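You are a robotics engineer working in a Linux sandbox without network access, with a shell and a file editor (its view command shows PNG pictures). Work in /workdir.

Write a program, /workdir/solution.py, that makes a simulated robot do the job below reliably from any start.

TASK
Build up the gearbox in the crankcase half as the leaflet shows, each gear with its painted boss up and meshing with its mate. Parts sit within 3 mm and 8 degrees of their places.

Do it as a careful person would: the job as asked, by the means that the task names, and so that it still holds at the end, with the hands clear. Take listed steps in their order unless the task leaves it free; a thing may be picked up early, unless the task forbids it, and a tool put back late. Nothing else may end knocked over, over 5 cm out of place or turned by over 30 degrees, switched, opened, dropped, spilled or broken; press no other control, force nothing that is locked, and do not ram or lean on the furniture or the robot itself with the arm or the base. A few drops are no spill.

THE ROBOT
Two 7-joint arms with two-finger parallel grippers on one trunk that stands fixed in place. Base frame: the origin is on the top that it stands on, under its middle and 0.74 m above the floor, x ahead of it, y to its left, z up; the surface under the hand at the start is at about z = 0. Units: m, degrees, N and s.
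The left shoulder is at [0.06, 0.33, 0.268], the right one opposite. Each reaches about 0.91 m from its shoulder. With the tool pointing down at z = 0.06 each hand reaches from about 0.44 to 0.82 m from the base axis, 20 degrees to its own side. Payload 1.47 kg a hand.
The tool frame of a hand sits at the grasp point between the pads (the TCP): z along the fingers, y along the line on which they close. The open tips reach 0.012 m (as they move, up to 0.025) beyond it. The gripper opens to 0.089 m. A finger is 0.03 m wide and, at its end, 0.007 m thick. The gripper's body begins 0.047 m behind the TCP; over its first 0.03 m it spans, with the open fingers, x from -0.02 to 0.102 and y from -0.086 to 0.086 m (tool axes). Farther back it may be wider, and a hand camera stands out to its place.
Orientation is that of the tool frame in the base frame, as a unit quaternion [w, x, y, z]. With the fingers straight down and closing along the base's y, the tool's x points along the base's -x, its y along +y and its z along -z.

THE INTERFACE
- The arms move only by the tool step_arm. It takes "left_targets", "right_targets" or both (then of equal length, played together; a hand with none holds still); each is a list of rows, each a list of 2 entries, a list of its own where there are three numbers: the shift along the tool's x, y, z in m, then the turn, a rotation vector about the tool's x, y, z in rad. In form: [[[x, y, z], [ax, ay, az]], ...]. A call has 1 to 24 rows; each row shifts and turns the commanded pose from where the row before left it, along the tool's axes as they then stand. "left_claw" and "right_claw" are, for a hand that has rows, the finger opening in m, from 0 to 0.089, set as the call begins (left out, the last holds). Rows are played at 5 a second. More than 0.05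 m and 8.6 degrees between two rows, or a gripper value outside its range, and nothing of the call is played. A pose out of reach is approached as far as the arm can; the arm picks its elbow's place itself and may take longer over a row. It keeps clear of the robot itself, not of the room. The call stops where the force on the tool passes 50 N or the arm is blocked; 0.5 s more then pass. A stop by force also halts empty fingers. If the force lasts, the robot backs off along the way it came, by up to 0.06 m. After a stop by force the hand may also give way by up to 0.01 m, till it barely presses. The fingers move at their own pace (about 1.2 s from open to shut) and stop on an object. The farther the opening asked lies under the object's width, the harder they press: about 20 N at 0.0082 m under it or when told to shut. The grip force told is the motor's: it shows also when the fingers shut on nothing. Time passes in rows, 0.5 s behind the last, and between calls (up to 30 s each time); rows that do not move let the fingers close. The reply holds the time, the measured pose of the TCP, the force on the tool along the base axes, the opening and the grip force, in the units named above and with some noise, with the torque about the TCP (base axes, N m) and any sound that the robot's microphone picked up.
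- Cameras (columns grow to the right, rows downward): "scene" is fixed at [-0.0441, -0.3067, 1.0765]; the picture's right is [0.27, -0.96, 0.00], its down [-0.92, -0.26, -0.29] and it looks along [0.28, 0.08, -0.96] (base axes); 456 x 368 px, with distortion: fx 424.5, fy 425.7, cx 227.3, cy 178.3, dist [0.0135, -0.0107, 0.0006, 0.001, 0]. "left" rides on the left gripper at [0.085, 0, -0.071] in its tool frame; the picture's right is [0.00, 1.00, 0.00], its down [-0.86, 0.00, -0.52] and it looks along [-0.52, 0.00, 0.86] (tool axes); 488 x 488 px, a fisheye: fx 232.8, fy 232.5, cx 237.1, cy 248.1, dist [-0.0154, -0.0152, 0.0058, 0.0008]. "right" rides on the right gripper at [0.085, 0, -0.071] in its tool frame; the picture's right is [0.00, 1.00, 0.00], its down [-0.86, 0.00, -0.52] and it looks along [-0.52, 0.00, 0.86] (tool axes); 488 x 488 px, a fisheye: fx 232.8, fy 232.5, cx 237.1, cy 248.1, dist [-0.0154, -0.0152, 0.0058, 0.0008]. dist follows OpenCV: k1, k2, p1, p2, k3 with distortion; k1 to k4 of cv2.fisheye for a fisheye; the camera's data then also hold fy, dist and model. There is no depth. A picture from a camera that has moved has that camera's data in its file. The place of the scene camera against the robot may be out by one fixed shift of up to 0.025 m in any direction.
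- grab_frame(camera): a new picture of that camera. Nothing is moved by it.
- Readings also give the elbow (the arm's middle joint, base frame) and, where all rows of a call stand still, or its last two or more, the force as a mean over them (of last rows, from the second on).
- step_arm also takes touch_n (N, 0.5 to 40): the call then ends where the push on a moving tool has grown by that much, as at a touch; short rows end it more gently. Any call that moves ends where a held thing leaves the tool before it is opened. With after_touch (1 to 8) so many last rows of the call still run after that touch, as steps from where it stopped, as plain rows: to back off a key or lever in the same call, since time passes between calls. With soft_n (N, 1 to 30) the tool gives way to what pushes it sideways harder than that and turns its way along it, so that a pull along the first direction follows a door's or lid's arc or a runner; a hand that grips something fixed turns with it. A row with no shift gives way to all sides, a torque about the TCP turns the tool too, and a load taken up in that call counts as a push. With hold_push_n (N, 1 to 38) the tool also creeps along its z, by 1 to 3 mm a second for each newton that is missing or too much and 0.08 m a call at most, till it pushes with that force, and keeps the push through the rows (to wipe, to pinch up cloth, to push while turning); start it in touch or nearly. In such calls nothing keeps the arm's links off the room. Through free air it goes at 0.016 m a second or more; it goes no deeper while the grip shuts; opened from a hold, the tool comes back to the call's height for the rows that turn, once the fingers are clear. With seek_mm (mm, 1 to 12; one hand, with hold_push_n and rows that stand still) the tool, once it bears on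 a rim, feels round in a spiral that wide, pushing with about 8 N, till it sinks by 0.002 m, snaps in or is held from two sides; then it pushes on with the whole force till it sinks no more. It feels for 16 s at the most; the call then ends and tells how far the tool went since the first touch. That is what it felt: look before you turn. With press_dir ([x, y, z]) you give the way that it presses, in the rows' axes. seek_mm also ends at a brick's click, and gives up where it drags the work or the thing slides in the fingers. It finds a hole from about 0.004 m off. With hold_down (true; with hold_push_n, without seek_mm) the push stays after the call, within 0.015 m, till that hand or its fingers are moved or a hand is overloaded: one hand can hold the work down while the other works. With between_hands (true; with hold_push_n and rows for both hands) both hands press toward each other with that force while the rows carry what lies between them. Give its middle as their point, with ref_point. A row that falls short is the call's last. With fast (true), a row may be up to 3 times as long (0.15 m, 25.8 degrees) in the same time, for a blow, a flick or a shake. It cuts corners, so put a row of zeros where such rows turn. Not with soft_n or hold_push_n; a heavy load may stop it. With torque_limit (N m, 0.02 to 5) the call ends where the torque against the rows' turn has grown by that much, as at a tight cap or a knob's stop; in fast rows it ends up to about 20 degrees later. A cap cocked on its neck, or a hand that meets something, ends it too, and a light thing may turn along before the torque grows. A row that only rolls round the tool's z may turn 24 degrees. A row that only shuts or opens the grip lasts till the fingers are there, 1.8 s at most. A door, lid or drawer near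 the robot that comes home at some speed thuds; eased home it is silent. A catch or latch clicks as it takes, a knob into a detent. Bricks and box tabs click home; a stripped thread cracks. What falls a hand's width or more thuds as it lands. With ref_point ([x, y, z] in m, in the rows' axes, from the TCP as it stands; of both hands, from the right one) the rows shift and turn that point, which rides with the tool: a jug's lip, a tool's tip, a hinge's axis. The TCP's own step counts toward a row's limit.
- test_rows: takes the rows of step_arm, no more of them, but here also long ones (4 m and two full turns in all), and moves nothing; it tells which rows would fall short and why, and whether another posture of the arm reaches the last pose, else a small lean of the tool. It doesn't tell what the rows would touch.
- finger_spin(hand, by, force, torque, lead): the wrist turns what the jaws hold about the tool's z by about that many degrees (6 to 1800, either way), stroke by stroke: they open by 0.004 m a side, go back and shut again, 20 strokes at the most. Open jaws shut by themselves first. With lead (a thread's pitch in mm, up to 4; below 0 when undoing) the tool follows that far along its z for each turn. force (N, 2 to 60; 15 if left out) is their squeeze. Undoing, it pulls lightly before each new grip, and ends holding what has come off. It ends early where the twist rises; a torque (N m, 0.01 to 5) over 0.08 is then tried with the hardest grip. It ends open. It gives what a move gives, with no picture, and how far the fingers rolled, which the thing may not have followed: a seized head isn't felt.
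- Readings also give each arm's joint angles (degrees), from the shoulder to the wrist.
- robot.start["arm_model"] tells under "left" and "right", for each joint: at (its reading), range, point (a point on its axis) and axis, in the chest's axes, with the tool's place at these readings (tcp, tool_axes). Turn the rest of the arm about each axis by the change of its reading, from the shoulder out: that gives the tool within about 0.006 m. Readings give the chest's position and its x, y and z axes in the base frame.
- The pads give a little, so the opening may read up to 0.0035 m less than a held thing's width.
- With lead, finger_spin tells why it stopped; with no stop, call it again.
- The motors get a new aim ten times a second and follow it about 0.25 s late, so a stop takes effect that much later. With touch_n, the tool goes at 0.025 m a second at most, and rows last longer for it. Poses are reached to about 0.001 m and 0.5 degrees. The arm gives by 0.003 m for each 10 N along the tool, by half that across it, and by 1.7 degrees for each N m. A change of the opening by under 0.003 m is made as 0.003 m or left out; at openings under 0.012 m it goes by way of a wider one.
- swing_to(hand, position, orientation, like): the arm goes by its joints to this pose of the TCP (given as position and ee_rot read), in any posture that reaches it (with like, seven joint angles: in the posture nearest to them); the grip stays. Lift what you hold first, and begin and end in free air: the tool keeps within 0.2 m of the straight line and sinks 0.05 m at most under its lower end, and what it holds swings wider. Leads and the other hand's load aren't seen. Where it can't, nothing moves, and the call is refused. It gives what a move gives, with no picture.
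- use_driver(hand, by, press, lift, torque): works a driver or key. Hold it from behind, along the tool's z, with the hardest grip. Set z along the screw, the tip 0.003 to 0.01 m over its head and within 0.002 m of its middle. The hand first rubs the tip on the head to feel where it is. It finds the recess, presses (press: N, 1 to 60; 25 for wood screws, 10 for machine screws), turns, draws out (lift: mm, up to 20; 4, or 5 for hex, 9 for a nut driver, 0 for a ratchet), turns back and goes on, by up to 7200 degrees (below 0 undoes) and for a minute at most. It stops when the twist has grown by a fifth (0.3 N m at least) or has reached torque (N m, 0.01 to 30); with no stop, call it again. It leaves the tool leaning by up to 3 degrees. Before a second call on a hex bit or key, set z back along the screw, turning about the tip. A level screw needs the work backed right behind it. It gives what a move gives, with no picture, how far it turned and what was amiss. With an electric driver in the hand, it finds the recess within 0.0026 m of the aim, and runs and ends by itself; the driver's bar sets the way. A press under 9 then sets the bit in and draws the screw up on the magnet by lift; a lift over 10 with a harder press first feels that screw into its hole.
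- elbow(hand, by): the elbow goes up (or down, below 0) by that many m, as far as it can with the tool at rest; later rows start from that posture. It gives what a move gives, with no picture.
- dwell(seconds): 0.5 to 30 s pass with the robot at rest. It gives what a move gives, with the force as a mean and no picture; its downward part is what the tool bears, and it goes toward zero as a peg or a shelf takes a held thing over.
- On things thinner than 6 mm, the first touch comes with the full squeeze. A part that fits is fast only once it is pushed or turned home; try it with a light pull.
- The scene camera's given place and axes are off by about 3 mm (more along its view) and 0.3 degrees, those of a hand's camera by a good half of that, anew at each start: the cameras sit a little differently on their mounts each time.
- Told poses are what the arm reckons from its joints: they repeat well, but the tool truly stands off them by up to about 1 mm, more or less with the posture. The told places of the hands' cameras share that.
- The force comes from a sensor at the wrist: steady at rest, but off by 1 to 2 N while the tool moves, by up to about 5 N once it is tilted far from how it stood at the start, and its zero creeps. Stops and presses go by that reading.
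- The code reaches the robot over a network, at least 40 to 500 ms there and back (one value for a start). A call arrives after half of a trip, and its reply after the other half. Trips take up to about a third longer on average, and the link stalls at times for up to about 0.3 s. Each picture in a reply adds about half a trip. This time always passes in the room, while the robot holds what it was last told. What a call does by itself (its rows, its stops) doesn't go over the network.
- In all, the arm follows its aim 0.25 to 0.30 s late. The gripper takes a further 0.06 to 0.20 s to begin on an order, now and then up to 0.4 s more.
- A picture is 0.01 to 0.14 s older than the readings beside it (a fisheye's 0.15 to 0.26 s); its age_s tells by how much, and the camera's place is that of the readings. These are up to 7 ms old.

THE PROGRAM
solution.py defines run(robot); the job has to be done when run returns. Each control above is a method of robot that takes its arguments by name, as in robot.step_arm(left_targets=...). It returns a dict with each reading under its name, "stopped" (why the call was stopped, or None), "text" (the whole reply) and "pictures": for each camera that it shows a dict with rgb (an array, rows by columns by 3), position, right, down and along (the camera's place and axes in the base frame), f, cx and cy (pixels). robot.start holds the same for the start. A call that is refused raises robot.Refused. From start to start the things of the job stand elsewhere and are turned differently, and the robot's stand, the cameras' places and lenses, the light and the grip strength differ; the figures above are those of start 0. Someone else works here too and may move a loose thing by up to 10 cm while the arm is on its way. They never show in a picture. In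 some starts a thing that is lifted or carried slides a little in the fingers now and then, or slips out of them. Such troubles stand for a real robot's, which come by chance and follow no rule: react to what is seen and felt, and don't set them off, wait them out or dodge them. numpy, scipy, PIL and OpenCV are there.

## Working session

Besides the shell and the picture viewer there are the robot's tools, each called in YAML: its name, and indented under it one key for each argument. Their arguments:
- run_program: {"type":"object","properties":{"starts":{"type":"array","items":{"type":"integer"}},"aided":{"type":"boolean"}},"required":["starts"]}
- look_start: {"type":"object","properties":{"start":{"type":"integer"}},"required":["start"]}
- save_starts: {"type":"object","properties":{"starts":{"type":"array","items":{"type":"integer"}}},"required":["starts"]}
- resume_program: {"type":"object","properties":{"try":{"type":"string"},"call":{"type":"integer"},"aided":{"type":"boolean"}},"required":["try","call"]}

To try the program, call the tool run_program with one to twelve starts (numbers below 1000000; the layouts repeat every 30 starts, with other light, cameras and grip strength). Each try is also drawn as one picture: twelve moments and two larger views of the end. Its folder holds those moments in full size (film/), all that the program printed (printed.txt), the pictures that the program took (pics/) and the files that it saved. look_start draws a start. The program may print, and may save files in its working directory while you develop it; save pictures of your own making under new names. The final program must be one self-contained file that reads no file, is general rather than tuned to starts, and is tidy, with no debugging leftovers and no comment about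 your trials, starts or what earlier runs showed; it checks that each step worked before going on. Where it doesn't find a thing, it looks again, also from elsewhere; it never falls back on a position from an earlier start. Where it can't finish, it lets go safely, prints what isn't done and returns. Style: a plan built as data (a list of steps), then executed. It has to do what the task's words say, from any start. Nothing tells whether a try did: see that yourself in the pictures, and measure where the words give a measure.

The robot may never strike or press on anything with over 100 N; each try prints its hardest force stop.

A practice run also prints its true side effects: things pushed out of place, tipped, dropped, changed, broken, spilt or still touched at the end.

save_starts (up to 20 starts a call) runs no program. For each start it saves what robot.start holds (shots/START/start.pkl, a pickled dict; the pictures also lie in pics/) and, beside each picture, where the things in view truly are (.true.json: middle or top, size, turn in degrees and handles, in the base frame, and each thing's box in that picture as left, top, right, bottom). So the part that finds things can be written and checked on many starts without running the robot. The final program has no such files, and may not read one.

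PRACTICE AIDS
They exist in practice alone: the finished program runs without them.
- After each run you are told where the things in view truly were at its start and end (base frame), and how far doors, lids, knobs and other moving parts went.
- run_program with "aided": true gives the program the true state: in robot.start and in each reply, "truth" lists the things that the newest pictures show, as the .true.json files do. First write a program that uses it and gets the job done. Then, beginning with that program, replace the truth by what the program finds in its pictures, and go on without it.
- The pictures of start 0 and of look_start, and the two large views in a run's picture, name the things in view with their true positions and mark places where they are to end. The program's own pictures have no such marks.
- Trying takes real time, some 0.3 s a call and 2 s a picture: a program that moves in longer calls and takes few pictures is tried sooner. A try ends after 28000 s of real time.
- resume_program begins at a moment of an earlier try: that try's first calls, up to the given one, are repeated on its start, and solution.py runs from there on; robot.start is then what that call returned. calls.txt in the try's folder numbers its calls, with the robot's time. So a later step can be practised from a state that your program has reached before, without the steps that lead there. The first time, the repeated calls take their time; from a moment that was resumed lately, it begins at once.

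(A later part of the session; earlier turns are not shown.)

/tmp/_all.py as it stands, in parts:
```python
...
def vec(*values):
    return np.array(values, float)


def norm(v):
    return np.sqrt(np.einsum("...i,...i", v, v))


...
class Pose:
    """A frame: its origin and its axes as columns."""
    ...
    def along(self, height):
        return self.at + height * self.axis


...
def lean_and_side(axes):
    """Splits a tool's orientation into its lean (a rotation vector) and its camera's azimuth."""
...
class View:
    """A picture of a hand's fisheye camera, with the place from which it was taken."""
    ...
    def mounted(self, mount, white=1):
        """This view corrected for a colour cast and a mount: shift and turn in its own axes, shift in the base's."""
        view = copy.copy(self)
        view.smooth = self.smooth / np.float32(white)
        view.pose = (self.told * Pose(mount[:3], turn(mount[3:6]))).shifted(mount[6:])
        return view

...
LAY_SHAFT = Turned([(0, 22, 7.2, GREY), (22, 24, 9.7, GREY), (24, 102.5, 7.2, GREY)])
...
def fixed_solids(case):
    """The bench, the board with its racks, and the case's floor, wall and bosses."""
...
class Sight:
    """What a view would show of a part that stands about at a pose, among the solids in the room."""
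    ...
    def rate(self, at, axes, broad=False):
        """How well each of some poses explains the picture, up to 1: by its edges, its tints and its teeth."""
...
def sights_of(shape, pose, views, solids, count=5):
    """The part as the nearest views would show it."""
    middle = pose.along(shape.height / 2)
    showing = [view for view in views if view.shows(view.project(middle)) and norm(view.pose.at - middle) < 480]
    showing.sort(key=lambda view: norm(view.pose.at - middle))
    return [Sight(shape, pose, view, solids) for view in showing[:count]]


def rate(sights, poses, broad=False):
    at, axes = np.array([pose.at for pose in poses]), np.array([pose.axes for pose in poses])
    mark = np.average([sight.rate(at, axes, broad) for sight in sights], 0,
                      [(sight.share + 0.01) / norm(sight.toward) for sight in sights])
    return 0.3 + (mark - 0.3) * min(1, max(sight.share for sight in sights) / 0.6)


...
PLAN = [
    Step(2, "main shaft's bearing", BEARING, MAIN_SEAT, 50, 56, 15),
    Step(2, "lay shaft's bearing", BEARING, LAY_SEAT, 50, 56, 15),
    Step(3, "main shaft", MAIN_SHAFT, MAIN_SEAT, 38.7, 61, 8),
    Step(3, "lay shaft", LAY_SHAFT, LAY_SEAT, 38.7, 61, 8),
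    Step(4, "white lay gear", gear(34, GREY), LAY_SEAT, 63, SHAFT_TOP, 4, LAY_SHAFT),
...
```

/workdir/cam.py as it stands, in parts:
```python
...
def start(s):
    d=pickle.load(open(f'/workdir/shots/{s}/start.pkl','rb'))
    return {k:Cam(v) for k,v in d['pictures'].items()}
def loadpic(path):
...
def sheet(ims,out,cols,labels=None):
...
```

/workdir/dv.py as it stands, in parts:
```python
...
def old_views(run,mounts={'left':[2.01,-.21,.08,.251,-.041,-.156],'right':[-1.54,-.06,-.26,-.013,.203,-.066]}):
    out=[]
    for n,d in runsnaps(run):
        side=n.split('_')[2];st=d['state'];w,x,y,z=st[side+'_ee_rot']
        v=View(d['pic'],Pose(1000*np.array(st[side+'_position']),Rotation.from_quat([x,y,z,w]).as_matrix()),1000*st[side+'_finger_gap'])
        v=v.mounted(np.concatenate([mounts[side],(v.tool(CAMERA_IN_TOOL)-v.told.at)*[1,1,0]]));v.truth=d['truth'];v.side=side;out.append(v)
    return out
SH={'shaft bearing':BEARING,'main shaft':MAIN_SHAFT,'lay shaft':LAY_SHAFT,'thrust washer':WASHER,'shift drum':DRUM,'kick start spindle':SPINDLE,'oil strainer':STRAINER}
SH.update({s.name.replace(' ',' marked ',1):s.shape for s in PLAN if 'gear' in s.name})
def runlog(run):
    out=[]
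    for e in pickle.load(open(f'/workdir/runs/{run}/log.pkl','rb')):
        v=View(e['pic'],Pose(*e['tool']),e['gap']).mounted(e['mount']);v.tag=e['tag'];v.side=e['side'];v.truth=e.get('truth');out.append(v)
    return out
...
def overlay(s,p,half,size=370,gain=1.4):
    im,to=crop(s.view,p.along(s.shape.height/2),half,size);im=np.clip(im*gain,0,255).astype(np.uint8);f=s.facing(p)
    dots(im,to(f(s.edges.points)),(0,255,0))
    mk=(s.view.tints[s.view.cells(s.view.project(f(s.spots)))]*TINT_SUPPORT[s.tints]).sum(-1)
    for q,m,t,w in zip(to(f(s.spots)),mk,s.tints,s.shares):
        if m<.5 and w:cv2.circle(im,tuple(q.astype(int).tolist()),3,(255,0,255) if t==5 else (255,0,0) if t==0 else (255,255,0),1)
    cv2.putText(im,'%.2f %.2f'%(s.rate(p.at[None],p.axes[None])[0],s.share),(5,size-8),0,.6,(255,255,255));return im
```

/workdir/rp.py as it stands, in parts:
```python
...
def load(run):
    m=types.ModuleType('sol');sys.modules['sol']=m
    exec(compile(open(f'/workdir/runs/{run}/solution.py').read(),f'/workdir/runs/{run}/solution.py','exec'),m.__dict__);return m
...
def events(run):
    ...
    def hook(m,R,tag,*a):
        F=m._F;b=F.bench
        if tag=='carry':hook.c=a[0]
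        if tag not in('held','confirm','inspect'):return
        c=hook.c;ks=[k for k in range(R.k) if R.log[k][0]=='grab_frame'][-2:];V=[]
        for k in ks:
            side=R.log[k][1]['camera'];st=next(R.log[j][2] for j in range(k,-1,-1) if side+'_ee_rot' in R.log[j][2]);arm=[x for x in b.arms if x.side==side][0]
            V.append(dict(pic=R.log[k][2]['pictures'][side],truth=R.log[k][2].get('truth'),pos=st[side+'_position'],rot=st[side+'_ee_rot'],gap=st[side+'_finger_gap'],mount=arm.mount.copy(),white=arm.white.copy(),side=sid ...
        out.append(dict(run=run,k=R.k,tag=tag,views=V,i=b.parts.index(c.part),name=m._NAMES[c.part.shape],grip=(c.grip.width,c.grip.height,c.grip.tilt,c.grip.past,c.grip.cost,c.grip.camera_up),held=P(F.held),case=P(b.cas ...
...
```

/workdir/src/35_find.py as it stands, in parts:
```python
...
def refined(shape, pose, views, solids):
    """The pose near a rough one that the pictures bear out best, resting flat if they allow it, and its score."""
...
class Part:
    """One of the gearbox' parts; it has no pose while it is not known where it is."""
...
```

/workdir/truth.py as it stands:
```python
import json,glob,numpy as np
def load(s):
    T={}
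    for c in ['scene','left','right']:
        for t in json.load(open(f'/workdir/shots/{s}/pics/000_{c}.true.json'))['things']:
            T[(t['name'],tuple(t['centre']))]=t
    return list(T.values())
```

```bash
cd /workdir; cat >> dv.py <<'E'
NM={}
for _s in PLAN:NM[_s.shape]=_s.name.split("'s ")[-1].replace('far ','').replace('near ','')
BYNAME={n:s for s,n in NM.items()}
def ev_view(d):
    w,x,y,z=d['rot'];v=View(d['pic'],Pose(1000*np.array(d['pos']),Rotation.from_quat([x,y,z,w]).as_matrix()),1000*d['gap']).mounted(d['mount'],d['white'])
    v.rgb=np.float32(d['pic']['rgb'])[...,:3]/np.float32(d['white']);v.truth=d['truth'];v.side=d['side'];return v
def evs(*runs):return [e for r in runs for e in pickle.load(open(f'/workdir/runs/{r}/events.pkl','rb'))]
def ev_true(e,near):
    key=e['name'].split();c=[t for t in (e['views'][-1]['truth'] or []) if all(k in t['name'] for k in key)]
    return min(c,key=lambda t:norm(1000*vec(*t['centre'])-near)) if c else None
def run_views(run,upto=10**9):
    "all the views of a run, with the final mounts"
    start,log=pickle.load(open(f'/workdir/runs/{run}/log.pkl','rb'))[:2];E=evs(run);M={d['side']:d for e in E for d in e['views']};out=[];st=start
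    for k,(n,kw,r) in enumerate(log[:upto]):
        if n=='grab_frame':
            s=kw['camera'];m=M.get(s,dict(mount=np.zeros(9),white=np.ones(3)))
            v=ev_view(dict(pic=r['pictures'][s],truth=r.get('truth'),pos=st[s+'_position'],rot=st[s+'_ee_rot'],gap=st[s+'_finger_gap'],mount=m['mount'],white=m['white'],side=s));v.k=k+1;out.append(v)
        elif 'left_position' in r:st=r
    return out
E
cat > /tmp/a.py <<'E'
from dv import *
V=run_views('017_start15',50);e=evs('017_start15')[0];case=Pose(*e['case']);room=fixed_solids(case)
p=Pose(vec(461.5,285,13));S=sights_of(LAY_SHAFT,p,V,room+[Part(s.shape,Pose(*q)).solid for s,(q,_) in zip(PLAN,e['parts']) if s.shape is not LAY_SHAFT])
print(len(V),rate(S,[p]));q,sc=refined(LAY_SHAFT,p,V,room);print(q.at,q.axis,sc)
q2=Pose(*e['parts'][3][0]);S2=sights_of(LAY_SHAFT,q2,V,room)
sheet([overlay(s,q,70,250) for s in S]+[overlay(s,q2,70,250) for s in S2],'a',5) 
E
sed -n '/^def sheet/,/^$/p' cam.py; PYTHONPATH=. python /tmp/a.py
```

```text
def sheet(ims,out,cols,labels=None):
    h=max(i.shape[0] for i in ims);w=max(i.shape[1] for i in ims);rows=(len(ims)+cols-1)//cols
    M=np.zeros((h*rows,w*cols,3),np.uint8)
    for k,i in enumerate(ims):
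        if i.ndim==2:i=np.dstack([i]*3)
        i=np.ascontiguousarray(i).copy()
        if labels is not None: cv2.putText(i,str(labels[k]),(3,14),0,0.45,(255,255,0),1,cv2.LINE_AA)
        M[k//cols*h:k//cols*h+i.shape[0],k%cols*w:k%cols*w+i.shape[1]]=i
    Image.fromarray(M).save('/workdir/v/'+out+'.png')
def topview(c,x0,x1,y0,y1,z,px):
    "picture up = +x, right = -y"
    return c.plane([x1,y1,z],[0,-px,0],[-px,0,0],int(round((y1-y0)/px)),int(round((x1-x0)/px)))
def grid(im,x0,x1,y0,y1,px,step=0.02):
    im=im.copy()
    for x in np.arange(np.ceil(x0/step)*step,x1,step):
        r=int(round((x1-x)/px));cv2.line(im,(0,r),(8,r),(0,255,0));cv2.putText(im,f'{x*1000:.0f}',(10,r+4),0,0.4,(0,255,0))
    for y in np.arange(np.ceil(y0/step)*step,y1,step):
        r=int(round((y1-y)/px));cv2.line(im,(r,0),(r,8),(0,255,0));cv2.putText(im,f'{y*1000:.0f}',(r-10,22),0,0.4,(0,255,0))
    return imTraceback (most recent call last):
  File "/tmp/a.py", line 1, in <module>
    from dv import *
  File "/workdir/dv.py", line 7, in <module>
    exec(compile(_src,'/tmp/_all.py','exec'))
    ~~~~^^^^^^^^^^^^^^^^^^^^^^^^^^^^^^^^^^^^^
  File "/tmp/_all.py", line 11, in <module>
    import cv2
ModuleNotFoundError: No module named 'cv2'
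```

```bash
cd /workdir; cp /tmp/a.py _a.py; python _a.py
```

```text
15 [0.64]
[461.64 284.45  12.  ] [-0. -0.  1.] 0.6592090746502864
```

View /workdir/v/a.png

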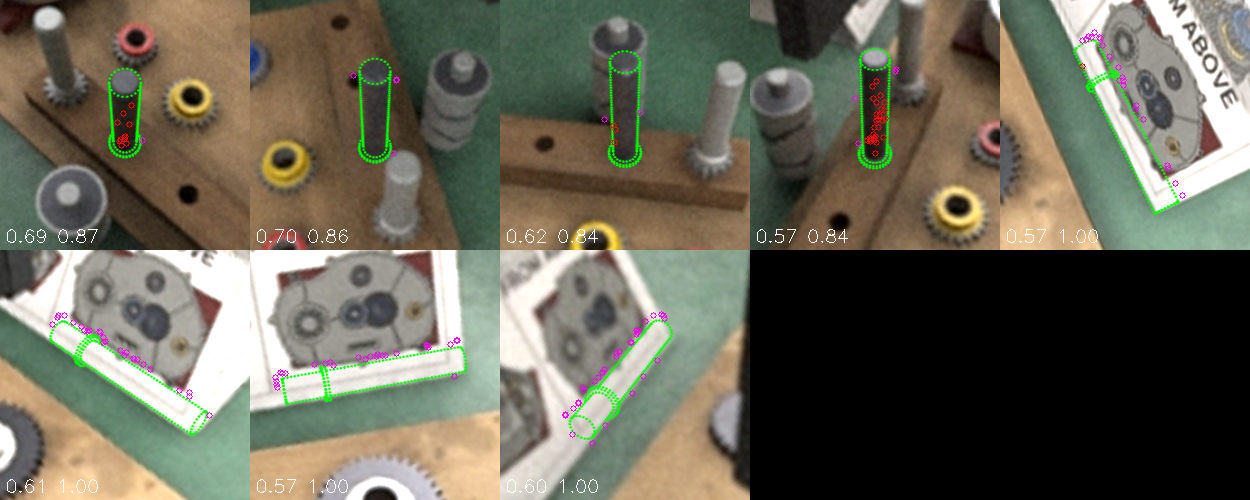

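```bash
cd /workdir; cat > _a.py <<'E'
from dv import *
E=[e for e in evs('017_start2','017_start13','017_start24') if e['tag']=='held']
want=[('017_start2',146),('017_start2',194),('017_start2',649),('017_start2',678),('017_start13',461),('017_start13',490),('017_start13',520),('017_start13',628),('017_start2',225),('017_start2',254)]
ims=[]
for e in E:
    if (e['run'],e['k']) in want or e['name']=='thrust washer' and e['run']=='017_start13':
        v=ev_view(e['views'][-1]);sh=BYNAME[e['name']];p=v.tool*Pose(*e['held']);s=Sight(sh,p,v,[])
        im=overlay(s,p,max(35,sh.height*.6),330);cv2.putText(im,f"{e['run'][4:]} {e['k']}",(4,14),0,.5,(255,255,0));ims.append(im)
sheet(ims,'a',4)
E
python _a.py
```

```text
(no output)
```

View /workdir/v/a.png

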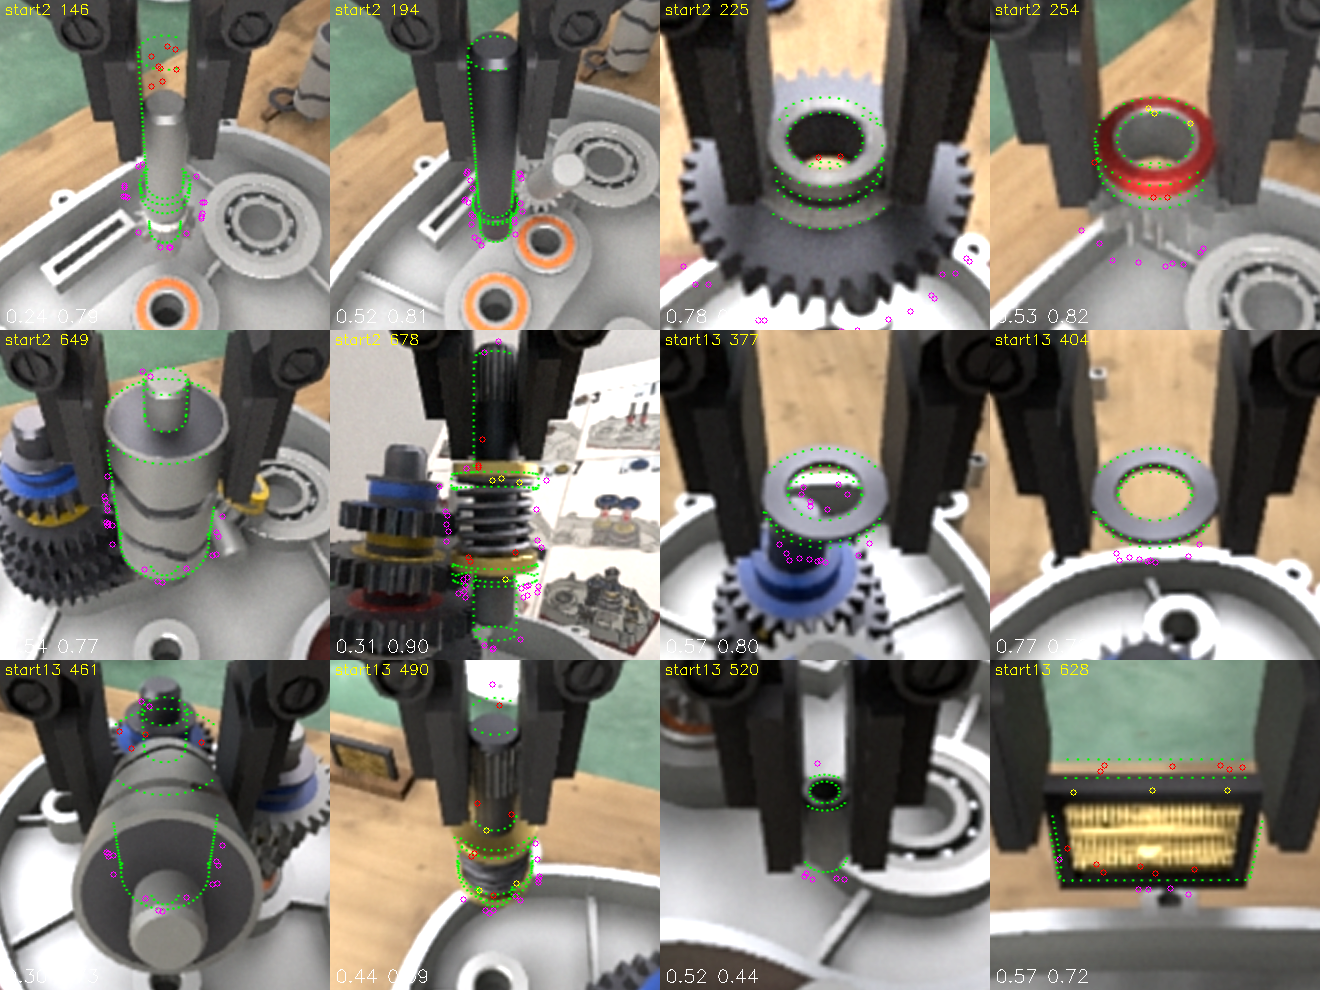

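```bash
cd /workdir; cat >> dv.py <<'E'
def calls(run,a,b):
    start,log=pickle.load(open(f'/workdir/runs/{run}/log.pkl','rb'))[:2]
    for k in range(a,b+1):
        n,kw,r=log[k-1];s=next((x for x in('left','right') if x+'_targets' in kw),None)
        if isinstance(r,str):print(k,n,'REFUSED',r[:200])
        elif n!='step_arm':print(k,n,r.get('text','')[:260] if n=='test_rows' else '')
        else:
            rows=np.array(kw[s+'_targets']);w,x,y,z=r[s+'_ee_rot'];ax=Rotation.from_quat([x,y,z,w]).as_matrix();l,sd=lean_and_side(ax)
            print(k,s[0],len(rows),f"t{r['time_s']:.0f}",(1000*vec(*r[s+'_position'])).round(1),f'lean {norm(l):.0f} side {sd:.0f}','F',vec(*r[s+'_contact_force']),'M',vec(*r[s+'_moment']),f"gap {1000*r[s+'_finger_gap']:.1f}",'J',vec(*r[s+'_joint angles']).round().astype(int),{a:b for a,b in kw.items() if 'targets' not in a and 'dir' not in a} or '',(r['stopped'] or '')[:60],*[l[:200] for l in r['text'].split('\n') if not l.startswith(('left_','right_','time_s','chest','stopped'))])
E
cat > _a.py <<'E'
from dv import *
calls('017_start2',670,689);calls('017_start13',422,433)
V=[v for v in run_views('017_start2') if 660<v.k<700]
sheet([cv2.resize(np.clip(v.rgb,0,255).astype(np.uint8)[60:420,64:424],(500,500)) for v in V],'a',3,[v.k for v in V])
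E
python _a.py
```

```text
670 l 1 t1118 [358.2 348.   45. ] lean 30 side -17 F [-0.3  0.2  0.1] M [-0.04 -0.06  0.  ] gap 22.8 J [  39  -89 -106  175 -116   59   20] {'touch_n': 5}  left joints allow a turn about the tool's z of: [310.0, -170.0]
671 l 1 t1119 [359.5 348.3  44.8] lean 30 side -17 F [-0.4  0.2  0.2] M [-0.04 -0.07  0.  ] gap 22.8 J [  38  -89 -106  174 -116   58   19] {'touch_n': 5}  left joints allow a turn about the tool's z of: [310.0, -170.0]
672 l 3 t1121 [359.4 348.3  44.7] lean 30 side -17 F [-0.4  0.3  0.2] M [-0.03 -0.07  0.02] gap 13.7 J [  38  -89 -106  174 -116   58   19] {'left_claw': 0.0046}  left joints allow a turn about the tool's z of: [310.0, -170.0]
673 l 5 t1123 [358.8 348.2  69.4] lean 30 side -18 F [-0.1  0.6 -1.6] M [-0.07  0.02 -0.03] gap 13.7 J [  37  -90  -98  176 -107   61   18] {'touch_n': 10}  left joints allow a turn about the tool's z of: [200.0, -160.0]
674 l 24 t1128 [394.2  14.2 229.7] lean 54 side -123 F [ 0.3  0.2 -1.5] M [-0.01  0.   -0.04] gap 13.7 J [118   9 -54 122 -48  73 -36]   left joints allow a turn about the tool's z of: [140.0, -240.0]
675 l 6 t1130 [367.1 -48.6 161.4] lean 60 side -140 F [-1.  -1.2 16. ] M [ 0.44 -0.26 -0.05] gap 13.7 J [113  34 -46 109 -34  72 -54]   left joints allow a turn about the tool's z of: [130.0, -120.0]
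676 l 6 t1132 [365.8 -46.5 158.9] lean 60 side -140 F [-1.8 -0.7 25.4] M [ 0.62 -0.19 -0.04] gap 14.1 J [113  33 -46 110 -34  72 -54]   left joints allow a turn about the tool's z of: [130.0, -120.0]
677 l 1 t1133 [366.  -46.5 158.9] lean 60 side -140 F [-1.3 -1.  25.2] M [ 0.59 -0.19 -0.04] gap 14.1 J [113  33 -46 110 -34  72 -54]   left joints allow a turn about the tool's z of: [130.0, -120.0]
678 grab_frame 
679 l 1 t1135 [340.8 -61.7 144.8] lean 57 side -140 F [-0.2  0.  -1.8] M [ 0.01 -0.05 -0.06] gap 13.7 J [113  34 -43 109 -31  72 -53]   left joints allow a turn about the tool's z of: [130.0, -110.0]
680 l 1 t1136 [343.7 -64.7 140.2] lean 58 side -140 F [-0.3 -0.1 -1.7] M [-0.01 -0.04 -0.06] gap 13.7 J [112  36 -43 108 -31  72 -52]   left joints allow a turn about the tool's z of: [130.0, -100.0]
681 l 1 t1137 [342.5 -64.7 139.2] lean 58 side -140 F [-0.1 -0.2 -1.8] M [ 0.   -0.04 -0.03] gap 13.7 J [112  36 -43 108 -31  72 -52]   left joints allow a turn about the tool's z of: [130.0, -100.0]
682 l 1 t1138 [343.9 -65.5 139.8] lean 58 side -140 F [-0.3 -0.2 -1.8] M [ 0.02 -0.06 -0.04] gap 13.7 J [112  36 -43 108 -31  72 -52]   left joints allow a turn about the tool's z of: [130.0, -100.0]
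683 l 6 t1140 [342.4 -65.1 118.8] lean 58 side -140 F [-0.4 -1.   0.1] M [ 0.03 -0.1  -0.09] gap 13.7 J [111  38 -41 108 -31  70 -51] {'touch_n': 3} stopped in row 6 (left hand): the force on the tool changed  left joints allow a turn about the tool's z of: [130.0, -100.0]
684 l 6 t1142 [341.8 -66.3 114.6] lean 58 side -140 F [-1.9 -2.1  3.9] M [ 0.17 -0.16 -0.02] gap 13.7 J [111  39 -41 108 -31  70 -51] {'hold_push_n': 8}  left joints allow a turn about the tool's z of: [130.0, -90.0]
685 l 3 t1144 [341.7 -66.3 114.7] lean 59 side -140 F [-0.4 -0.1 -0.3] M [ 0.05 -0.12 -0.07] gap 23.2 J [111  39 -41 107 -31  70 -51] {'left_claw': 0.022600000000000002}  left joints allow a turn about the tool's z of: [130.0, -90.0]
686 l 4 t1146 [321.7 -81.7 130. ] lean 58 side -140 F [-0.1 -0.2 -0.4] M [ 0.06 -0.09 -0.03] gap 23.2 J [112  38 -40 104 -30  75 -51]   left joints allow a turn about the tool's z of: [130.0, -80.0]
687 l 1 t1147 [321.2 -82.1 154.9] lean 59 side -140 F [-0.3  0.3 -0.3] M [ 0.02 -0.09 -0.08] gap 23.2 J [113  35 -40 104 -31  77 -52]   left joints allow a turn about the tool's z of: [130.0, -90.0]
688 l 1 t1148 [321.2 -81.6 154.7] lean 59 side -140 F [-0.2 -0.2 -0.4] M [ 0.06 -0.1  -0.05] gap 23.2 J [113  36 -40 104 -31  77 -52]   left joints allow a turn about the tool's z of: [130.0, -90.0]
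689 grab_frame 
422 l 2 t727 [517.7 180.8 122.4] lean 0 side -18 F [ 0.2 -0.4  0.3] M [0.02 0.05 0.02] gap 43.9 J [ 138  -22 -116  122  -25   51   19]   left joints allow a turn about the tool's z of: [220.0, -170.0]
423 l 1 t728 [517.3 180.4 122.9] lean 0 side -18 F [ 0.1 -0.2  0.3] M [0.   0.02 0.02] gap 43.9 J [ 138  -22 -116  122  -25   51   19]   left joints allow a turn about the tool's z of: [220.0, -170.0]
424 l 1 t729 [517.  179.5 123.1] lean 0 side -17 F [ 0.3 -0.1  0.4] M [-0.01  0.05  0.02] gap 43.9 J [ 138  -21 -116  122  -25   51   20]   left joints allow a turn about the tool's z of: [220.0, -170.0]
425 l 5 t731 [516.7 179.4  81.9] lean 0 side -18 F [ 0.2 -0.1  0.3] M [-0.01  0.03  0.02] gap 43.9 J [ 143  -26 -122  124  -31   46   23] {'touch_n': 5}  left joints allow a turn about the tool's z of: [220.0, -160.0]
426 l 1 t732 [518.6 180.7  83.4] lean 0 side -17 F [0.2 0.2 0.5] M [-0.04  0.02  0.03] gap 43.9 J [ 143  -26 -122  123  -31   46   22] {'touch_n': 5}  left joints allow a turn about the tool's z of: [220.0, -160.0]
427 l 1 t734 [516.8 180.   82.2] lean 0 side -17 F [0.3 0.  0.4] M [-0.02  0.04  0.02] gap 43.9 J [ 143  -26 -122  123  -31   46   23] {'touch_n': 5}  left joints allow a turn about the tool's z of: [220.0, -160.0]
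428 l 3 t736 [516.4 180.3  82.6] lean 0 side -17 F [0.5 0.3 1.3] M [0.   0.   0.02] gap 34.0 J [ 143  -26 -122  124  -31   46   23] {'left_claw': 0.025}  left joints allow a turn about the tool's z of: [220.0, -160.0]
429 l 5 t737 [516.2 180.5 107.6] lean 0 side -17 F [ 0.2  0.  -2.2] M [-0.03  0.03  0.02] gap 34.0 J [ 139  -23 -118  123  -27   49   20] {'touch_n': 10}  left joints allow a turn about the tool's z of: [220.0, -170.0]
430 l 20 t741 [ 442.6 -102.2  232.3] lean 0 side -19 F [ 0.   0.1 -2.5] M [-0.04  0.02  0.02] gap 34.0 J [176 -56 -93  85 -55  91  60]   left hand out of reach, approached as far as the arm can: row 15 (row 15: joint 1 at its end (1 is at the shoulder); short by 0.011 m and 0.0 degrees) left joints allow a turn about the tool's z of: [230.0, -110.0]
431 l 7 t742 [ 441.9 -103.5  232.8] lean 0 side -19 F [ 0.1  0.  -2. ] M [-0.01  0.01  0.02] gap 34.0 J [176 -55 -93  85 -55  91  60]   left hand out of reach, approached as far as the arm can: row 2 (row 2: joint 1 at its end (1 is at the shoulder); short by 0.023 m and 0.0 degrees) left joints allow a turn about the tool's z of: [230.0, -110.0]
432 l 11 t746 [371.5  54.7 113.8] lean 0 side -40 F [ 0.1  0.  -2. ] M [-0.01  0.01  0.02] gap 34.0 J [137 -65 -83 132 -66  78  48]   left joints allow a turn about the tool's z of: [230.0, -220.0]
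433 l 1 t747 [371.7  54.5 113.8] lean 0 side -40 F [ 0.2  0.  -2.1] M [-0.02  0.04  0.02] gap 34.0 J [137 -65 -83 132 -66  78  48]   left joints allow a turn about the tool's z of: [230.0, -220.0]
```

View /workdir/v/a.png

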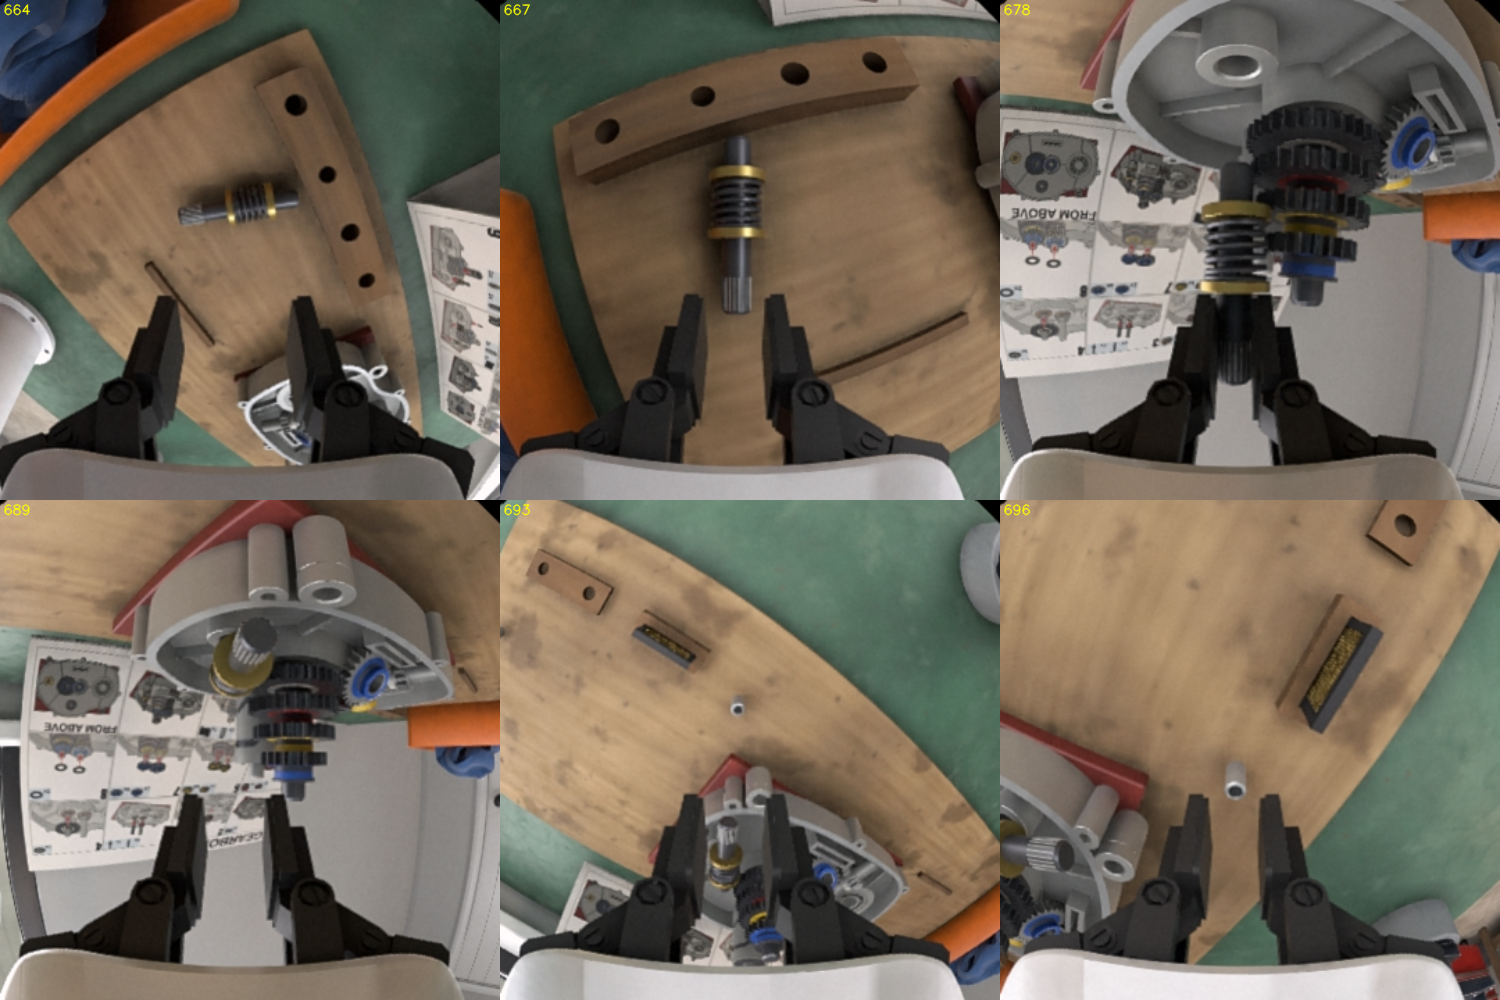

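```bash
cd /workdir; cat > _a.py <<'E'
from dv import *
for run in('017_start13','017_start24'):
    start,log=pickle.load(open(f'runs/{run}/log.pkl','rb'))[:2]
    print(run,[ (j['range']) for j in start['arm_model']['left']['joints']] if 'joints' in start['arm_model']['left'] else {k:v for k,v in start['arm_model']['left'].items() if k in('range','at')})
    o=[]
    for k,(n,kw,r) in enumerate(log[:620]):
        if n=='step_arm':
            s='left' if 'left_targets' in kw else 'right'
            if len(kw[s+'_targets'])>11:J=r[s+'_joint angles'];o.append(f"{k+1}{s[0]}:{J[0]:.0f},{J[1]:.0f},{J[2]:.0f} e{1000*r[s+'_elbow'][2]:.0f}")
    print(' | '.join(o))
E
python _a.py
```

```text
017_start13 {'at': [45.12, 5.98, 5.27, 93.12, -0.55, 80.89, -129.57], 'range': [[-175.0, 175.0], [-116.0, 118.0], [-175.0, 175.0], [-3.0, 181.0], [-175.0, 175.0], [-95.0, 178.0], [-175.0, 175.0]]}
1r:-34,-34,-5 e540 | 2l:55,22,5 e521 | 5l:66,24,-8 e514 | 8l:77,23,-20 e518 | 14l:89,-45,-44 e501 | 20l:88,-16,-58 e558 | 23l:65,-24,-35 e554 | 26l:48,-70,-44 e405 | 27r:16,-27,11 e553 | 30r:-2,-25,29 e553 | 33r:-18,-35,41 e530 | 36r:-1,-57,8 e473 | 39r:15,-45,-31 e506 | 42r:2,-16,-17 e563 | 45r:-16,-26,-6 e554 | 49r:28,-1,40 e562 | 53r:40,25,45 e518 | 64r:5,-14,21 e564 | 77r:-38,-35,-2 e539 | 79l:115,-13,-64 e559 | 80l:124,16,-54 e542 | 83l:110,24,-38 e518 | 93l:89,35,-38 e485 | 107l:73,-12,-59 e561 | 108l:23,-52,-40 e481 | 110r:11,3,28 e558 | 114r:21,13,24 e543 | 123r:12,-26,17 e553 | 138r:24,23,26 e519 | 141r:33,25,15 e513 | 152r:19,-29,6 e549 | 167r:-9,-11,1 e566 | 170r:-2,1,-6 e560 | 179r:22,-26,-3 e554 | 186r:24,-13,-0 e565 | 194r:26,7,24 e553 | 197r:23,18,26 e533 | 205r:14,-27,13 e553 | 212r:14,-11,16 e565 | 220r:-20,2,-2 e559 | 223r:-20,12,-2 e543 | 234r:6,-29,13 e550 | 241r:7,-17,17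 e563 | 242r:4,-16,20 e563 | 250r:20,18,38 e534 | 253r:13,31,46 e499 | 264r:-9,-30,34 e543 | 271r:-12,-18,42 e559 | 282r:-33,-21,30 e557 | 293r:-6,-30,23 e546 | 300r:-4,-20,28 e559 | 308r:29,32,42 e494 | 311r:22,46,51 e447 | 319r:-20,-36,43 e528 | 334r:-77,-35,48 e527 | 337r:-64,-12,40 e563 | 348r:-20,-32,35 e539 | 363r:-36,-39,82 e499 | 366r:-56,-25,114 e526 | 375r:-20,-31,42 e540 | 388r:-47,-35,96 e504 | 391r:-64,-31,122 e503 | 402r:-21,-32,37 e539 | 414r:-65,-36,17 e535 | 416l:121,-26,-94 e529 | 419l:136,-20,-115 e536 | 430l:176,-56,-93 e432 | 441l:62,-83,-40 e346 | 443r:-13,1,57 e561 | 447r:5,15,49 e542 | 458r:-13,-18,35 e560 | 474r:24,41,48 e468 | 477r:31,39,34 e469 | 487r:-1,-38,14 e531 | 507r:-17,-5,-3 e565 | 518r:11,3,24 e558 | 533r:-9,-55,14 e477 | 536r:12,-49,-10 e500 | 547r:32,-44,-12 e516 | 565r:17,-65,-45 e425 | 575r:51,-29,-15 e549 | 602r:16,-0,-23 e561 | 612r:21,-12,-28 e564 | 615r:15,-2,-22 e562
017_start24 {'at': [69.49, -49.85, -36.39, 123.26, -27.37, 99.26, -140.69], 'range': [[-175.0, 175.0], [-116.0, 118.0], [-175.0, 175.0], [-3.0, 181.0], [-175.0, 175.0], [-95.0, 178.0], [-175.0, 175.0]]}
1r:-11,-27,-12 e552 | 3l:56,-22,-20 e558 | 6l:41,-18,-7 e563 | 9l:29,-21,5 e560 | 15l:49,-75,-50 e375 | 21l:59,-35,-65 e522 | 24l:30,-32,-46 e535 | 28r:18,1,19 e560 | 32r:40,17,18 e533 | 35r:47,14,11 e540 | 38r:50,-20,12 e561 | 41r:59,-30,-19 e547 | 44r:40,-10,-12 e565 | 47r:30,-23,-2 e559 | 50r:22,-51,-39 e485 | 52l:-1,-62,-31 e445 | 55l:14,-65,-66 e412 | 66l:51,-97,-44 e271 | 69l:34,-78,-44 e366 | 72l:8,-65,-36 e431 | 75l:-15,-59,-20 e461 | 79l:33,-84,-43 e337 | 83l:20,-72,-70 e379 | 93l:105,-55,-76 e447 | 107l:39,-63,-44 e433 | 110l:28,-50,-35 e489 | 113l:45,-61,-56 e437 | 124l:100,-28,-46 e544 | 131l:40,-63,-44 e433 | 136l:24,-61,-29 e451 | 139l:45,-60,-63 e437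 | 148l:94,-22,-57 e551 | 157l:43,-66,-43 e422 | 159r:78,-3,-36 e563 | 160r:92,14,-24 e541 | 163r:99,26,-31 e513 | 173r:84,20,-34 e529 | 188r:51,-28,-45 e543 | 191l:63,-25,-57 e546 | 194l:82,-37,-75 e509 | 205l:89,-40,-53 e511 | 222l:75,-37,-76 e510 | 233l:97,-36,-57 e522 | 248l:174,-43,-110 e471 | 251l:176,-52,-115 e432 | 262l:112,-56,-64 e451 | 269l:122,-52,-83 e451 | 280l:75,-46,-79 e477 | 289l:100,-56,-58 e456 | 295l:112,-47,-77 e475 | 302l:47,-69,-44 e408 | 304r:37,-13,-17 e565 | 307r:44,0,-24 e561 | 316r:22,-18,-5 e563 | 319r:33,-12,-15 e565 | 322r:46,-13,-23 e564 | 325r:55,-20,-31 e558 | 329r:30,-16,-10 e564 | 333r:31,0,-12 e561 | 343r:51,9,2 e549 | 349r:54,20,1 e527 | 356r:18,-24,-26 e555 | 359l:47,-41,-55 e508 | 362l:65,-53,-82 e450 | 373l:96,-52,-57 e473 | 378l:107,-42,-72 e497 | 386l:165,-47,-94 e467 | 389l:176,-40,-115 e478 | 400l:112,-55,-64 e456 | 405l:121,-52,-76 e457 | 406l:122,-56,-78 e443 | 414l:51,-77,-62 e360 | 417l:46,-58,-79 e431 | 426l:62,-87,-54 e313 | 429l:54,-70,-58 e397 | 432l:37,-54,-55 e465 | 435l:14,-45,-40 e504 | 439l:52,-75,-56 e372 | 443l:47,-65,-79 e399 | 454l:100,-56,-58 e457 | 467l:46,-69,-44 e408 | 469r:16,-26,16 e554 | 472r:31,-11,2 e566 | 482r:42,9,11 e549 | 490r:46,17,9 e532 | 497r:12,-23,-20 e557 | 500l:56,-84,-54 e329 | 503l:43,-61,-71 e424 | 514l:109,-67,-64 e403 | 546l:41,-54,-69 e456 | 557l:52,-80,-54 e350 | 560l:41,-55,-68 e453 | 571l:105,-63,-64 e423 | 588l:57,-73,-49 e387 | 591l:42,-44,-56 e500 | 602l:109,-54,-66 e456 | 616l:81,-23,-82 e541 | 620l:91,-44,-89 e480
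```

```bash
cd /workdir; for s in 13 24 2; do echo "## $s"; grep -v "^  \[\|^==\|    ! " runs/017_start$s/printed.txt | cut -c1-210 | uniq -c; grep "review\|locate" runs/017_start$s/printed.txt | cut -c1-160; done; cat > _a.py <<'E'
from dv import *
for e in evs('017_start2','017_start13','017_start24'):
    if e['tag']=='held':
        v=e['views'][-1];w,x,y,z=v['rot'];T=Pose(1000*vec(*v['pos']),Rotation.from_quat([x,y,z,w]).as_matrix());sh=BYNAME[e['name']];m=(T*Pose(*e['held'])).along(sh.height/2);t=ev_true(e,m)
        if t and abs((m-1000*vec(*t['centre']))[2])>1.8:print(e['run'],e['k'],e['name'],m-1000*vec(*t['centre']),t['tilt'])
E
python _a.py
```

```text
## 13
      1 shift drum: the left arm fell short
      2 oil strainer: it does not go in
      1 oil strainer: something has been moved
      4 oil strainer: no grip on it is in reach
      1 Not done: oil strainer
      1 calls 691 sim 1204.3 cpu 43
  [47] locate bearing 0.75; bearing 0.68; main shaft 0.75; lay shaft 0.76; white lay gear 0.88; red main gear 0.78; red lay gear 0.86; yellow main gear 0.86; ye
  [674 t1162] review oil strainer 0.44/0.85
  [689] locate oil strainer 0.84 [372.  70.  14.] t90
## 24
      1 main shaft's bearing: the fingers did not close on it
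      1     test: right hand would fall short: row 9, 11 (row 9: the arm is stretched; short by 0.035 m and 3.0 degrees; another posture of the arm reaches the last pose)
      3     test: right hand would fall short: row 9, 11 (row 9: the arm is stretched; short by 0.036 m and 3.0 degrees; another posture of the arm reaches the last pose)
      1 red lay gear: it slipped out of the fingers
      1 blue main gear: it slipped out of the fingers
      1 main shaft's thrust washer: it does not go in
      7 oil strainer: it does not go in
      1 Not done: oil strainer
      1 calls 1104 sim 1698.8 cpu 66
  [49] locate bearing 0.73; bearing 0.71; main shaft 0.72; lay shaft 0.66; white lay gear 0.87; red main gear 0.77; red lay gear 0.79; yellow main gear 0.82; ye
  [77] locate bearing 0.80 [240. 452.  17.] t0
  [112 t212] review main shaft 0.53/0.72
  [327] locate red lay gear 0.86 [ 425. -204.   20.] t0
  [437] locate blue main gear 0.90 [331. 484.  20.] t0
## 2
      1 lay shaft's bearing: it slipped out of the fingers
      1 red lay gear: it slipped out of the fingers
      1 yellow main gear: it slipped out of the fingers
      2 blue main gear: it slipped out of the fingers
      1 blue main gear: something has been moved
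      1 The gearbox is built up.
      1 calls 797 sim 1319.7 cpu 57
  [49] locate bearing 0.75; bearing 0.74; main shaft 0.66; lay shaft 0.74; white lay gear 0.87; red main gear 0.75; red lay gear 0.67; yellow main gear 0.86; ye
  [105] locate bearing 0.80 [409. 282.  17.] t0
  [309] locate red lay gear 0.80 [ 510. -296.   16.] t17
  [366] locate yellow main gear 0.91 [378. 305.  20.] t0
  [450] locate blue main gear 0.93 [316. 391.  20.] t0
  [474] locate blue main gear 0.93 [281. 368.  20.] t0
  [479 t832] review kick start spindle 0.24/0.57
  [491] locate kick start spindle 0.65 [393. 338.  26.] t90
017_start2 146 main shaft [-0.31  0.05 19.45] 1
017_start2 157 main shaft [ 0.23  0.64 18.95] 1
017_start2 678 kick start spindle [-0.62 -0.4  -2.84] 3
017_start13 461 shift drum [-20.67  -7.04 -25.7 ] 61
017_start13 490 kick start spindle [-0.69  0.23  4.21] 0
017_start13 628 oil strainer [ 0.3  -0.22  4.9 ] 0
017_start13 640 oil strainer [ 0.34 -0.56  3.84] 6
017_start13 652 oil strainer [0.75 0.29 3.88] 6
017_start13 664 oil strainer [0.19 0.13 4.24] 6
017_start24 207 main shaft [-0.01 -0.53 -1.95] 1
017_start24 538 thrust washer [-0.49  0.22 -2.43] 29
017_start24 574 thrust washer [-0.45  0.54 -4.1 ] 2
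017_start24 632 shift drum [-16.77   6.49 -28.4 ] 57
017_start24 1039 oil strainer [-0.34 -0.53  2.15] 1
```

```bash
cd /workdir; grep -B5 "slipped\|did not close" runs/017_start24/printed.txt runs/017_start2/printed.txt -h | grep "closed\|slipped\|close on\|held\|carry" | cut -c1-140; grep -B22 "washer: it does not" runs/017_start24/printed.txt | cut -c1-170
```

```text
==   [51 t114] carry bearing seat left cost 3.7 grip 7,0,False at [236. 455.  17.] tilt 0 twist -0>-59
    ! 63 stopped in row 1 (left hand): the held thing left the tool; the commanded pose is now the measured one
  [63 t131] closed gap 25.7 force 0.2
main shaft's bearing: the fingers did not close on it
==   [303 t488] carry red lay gear seat right cost 0.0 grip 11,0,False at [ 425. -203.   20.] tilt 0 twist 5>25
  [314 t504] closed gap 23.8 force 23.5
    ! 315 stopped in row 6 (right hand): the held thing left the tool; the commanded pose is now the measured one
red lay gear: it slipped out of the fingers
==   [413 t648] carry blue main gear seat left cost 0.0 grip 11,0,False at [331. 484.  20.] tilt 0 twist 5>-19
  [424 t664] closed gap 24.2 force 22.0
    ! 425 stopped in row 4 (left hand): the held thing left the tool; the commanded pose is now the measured one
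blue main gear: it slipped out of the fingers
==   [79 t166] carry bearing seat left cost 4.2 grip 7,0,False at [241. 333.  17.] tilt 0 twist -2>-43
  [91 t184] closed gap 35.0 force 23.6
    ! 93 stopped in row 14 (left hand): the held thing left the tool; the commanded pose is now the measured one
lay shaft's bearing: it slipped out of the fingers
==   [282 t514] carry red lay gear seat right cost 0.1 grip 11,0,False at [ 511. -303.   15.] tilt 15 twist 13>33
  [295 t534] closed gap 23.9 force 26.7
    ! 297 stopped in row 7 (right hand): the held thing left the tool; the commanded pose is now the measured one
red lay gear: it slipped out of the fingers
==   [340 t608] carry yellow main gear seat left cost 0.0 grip 11,0,False at [379. 305.  20.] tilt 0 twist -4>-7
  [353 t627] closed gap 23.9 force 26.8
    ! 354 stopped in row 6 (left hand): the held thing left the tool; the commanded pose is now the measured one
yellow main gear: it slipped out of the fingers
==   [422 t738] carry blue main gear seat left cost 0.1 grip 11,0,False at [311. 394.  20.] tilt 0 twist 50>-7
  [435 t756] closed gap 23.9 force 22.4
    ! 437 stopped in row 5 (left hand): the held thing left the tool; the commanded pose is now the measured one
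blue main gear: it slipped out of the fingers
==   [451 t783] carry blue main gear seat left cost 0.1 grip 11,0,False at [316. 391.  20.] tilt 0 twist -54>-7
  [460 t800] closed gap 23.9 force 21.9
    ! 462 stopped in row 7 (left hand): the held thing left the tool; the commanded pose is now the measured one
blue main gear: it slipped out of the fingers
  [490 t762] twist left 0.4 [ 0.7 -0.2  2.6] [0.05 0.21]
  [491 t764] push left 0.2 [0.6 0.1 2.9] [0.17 0.51]
  [496 t768] confirm [-0.07 -0.03 -0.68] tilt 1.0 sc 0.74 true d[ 0.47 -0.54  0.1 ] tilt 0 foot 111
==   [499 t776] carry thrust washer seat left cost 1.1 grip -3.5,0,False at [298. 400.  21.] tilt 0 twist 57>-49
  [505 t785] inspect [ 0.16 -0.5  -0.  ] tilt 0.0 score 0.87 true d[ 0.13 -0.96  0.  ] tilt 0 foot 20
  [512 t793] closed gap 26.9 force 23.4
  [517 t801] held [-0.09 -0.   20.2 ] > [0.34 0.33 0.67] tilt 0.8 agr 0.50 sc 0.68 true d[-0.38  0.23 -1.07] tilt 0 foot 161
  [517 t801] tip [ 0.28 -1.24  0.2 ] 0.6
  [517 t801] case [-0.99 -0.08  0.  ] 0.53
  [522 t806] down left 12.8 [ 0.6  0.  -0.7] [-0.8  -1.58]
  [523 t823] seek left 7.3 [-0.4  1.1  4.4] [ 0.41 -2.25]
  [524 t825] push left 7.1 [0.3 1.3 1.9] [-0.46 -1.99]
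  [528 t830] held [ 0.25  0.33 20.87] > [0.12 0.11 0.17] tilt 0.4 agr 0.20 sc 0.42 true d[-0.12  0.81 -1.73] tilt 28 foot 154
  [528 t830] tip [ 0.24 -1.41  0.2 ] 0.66
  [528 t830] case [-0.92 -0.11  0.  ] 0.53
  [533 t835] down left 8.5 [ 0.1  0.  -0.3] [-0.65 -1.9 ]
  [534 t837] push left 8.4 [0.7 0.6 1.7] [-0.83 -2.06]
  [538 t841] held [ 0.37  0.43 21.04] > [-0.02  0.08 -0.04] tilt 0.4 agr 0.16 sc 0.40 true d[-0.57  0.22 -2.38] tilt 29 foot 154
  [538 t841] tip [ 0.14 -1.6   0.2 ] 0.55
  [538 t841] case [-1.01  0.05  0.  ] 0.51
  [543 t846] down left 8.0 [-0.1  0.2 -0.2] [-0.71 -1.36]
  [544 t848] push left 8.0 [0.4 1.  1.7] [-0.75 -1.65]
main shaft's thrust washer: it does not go in
```

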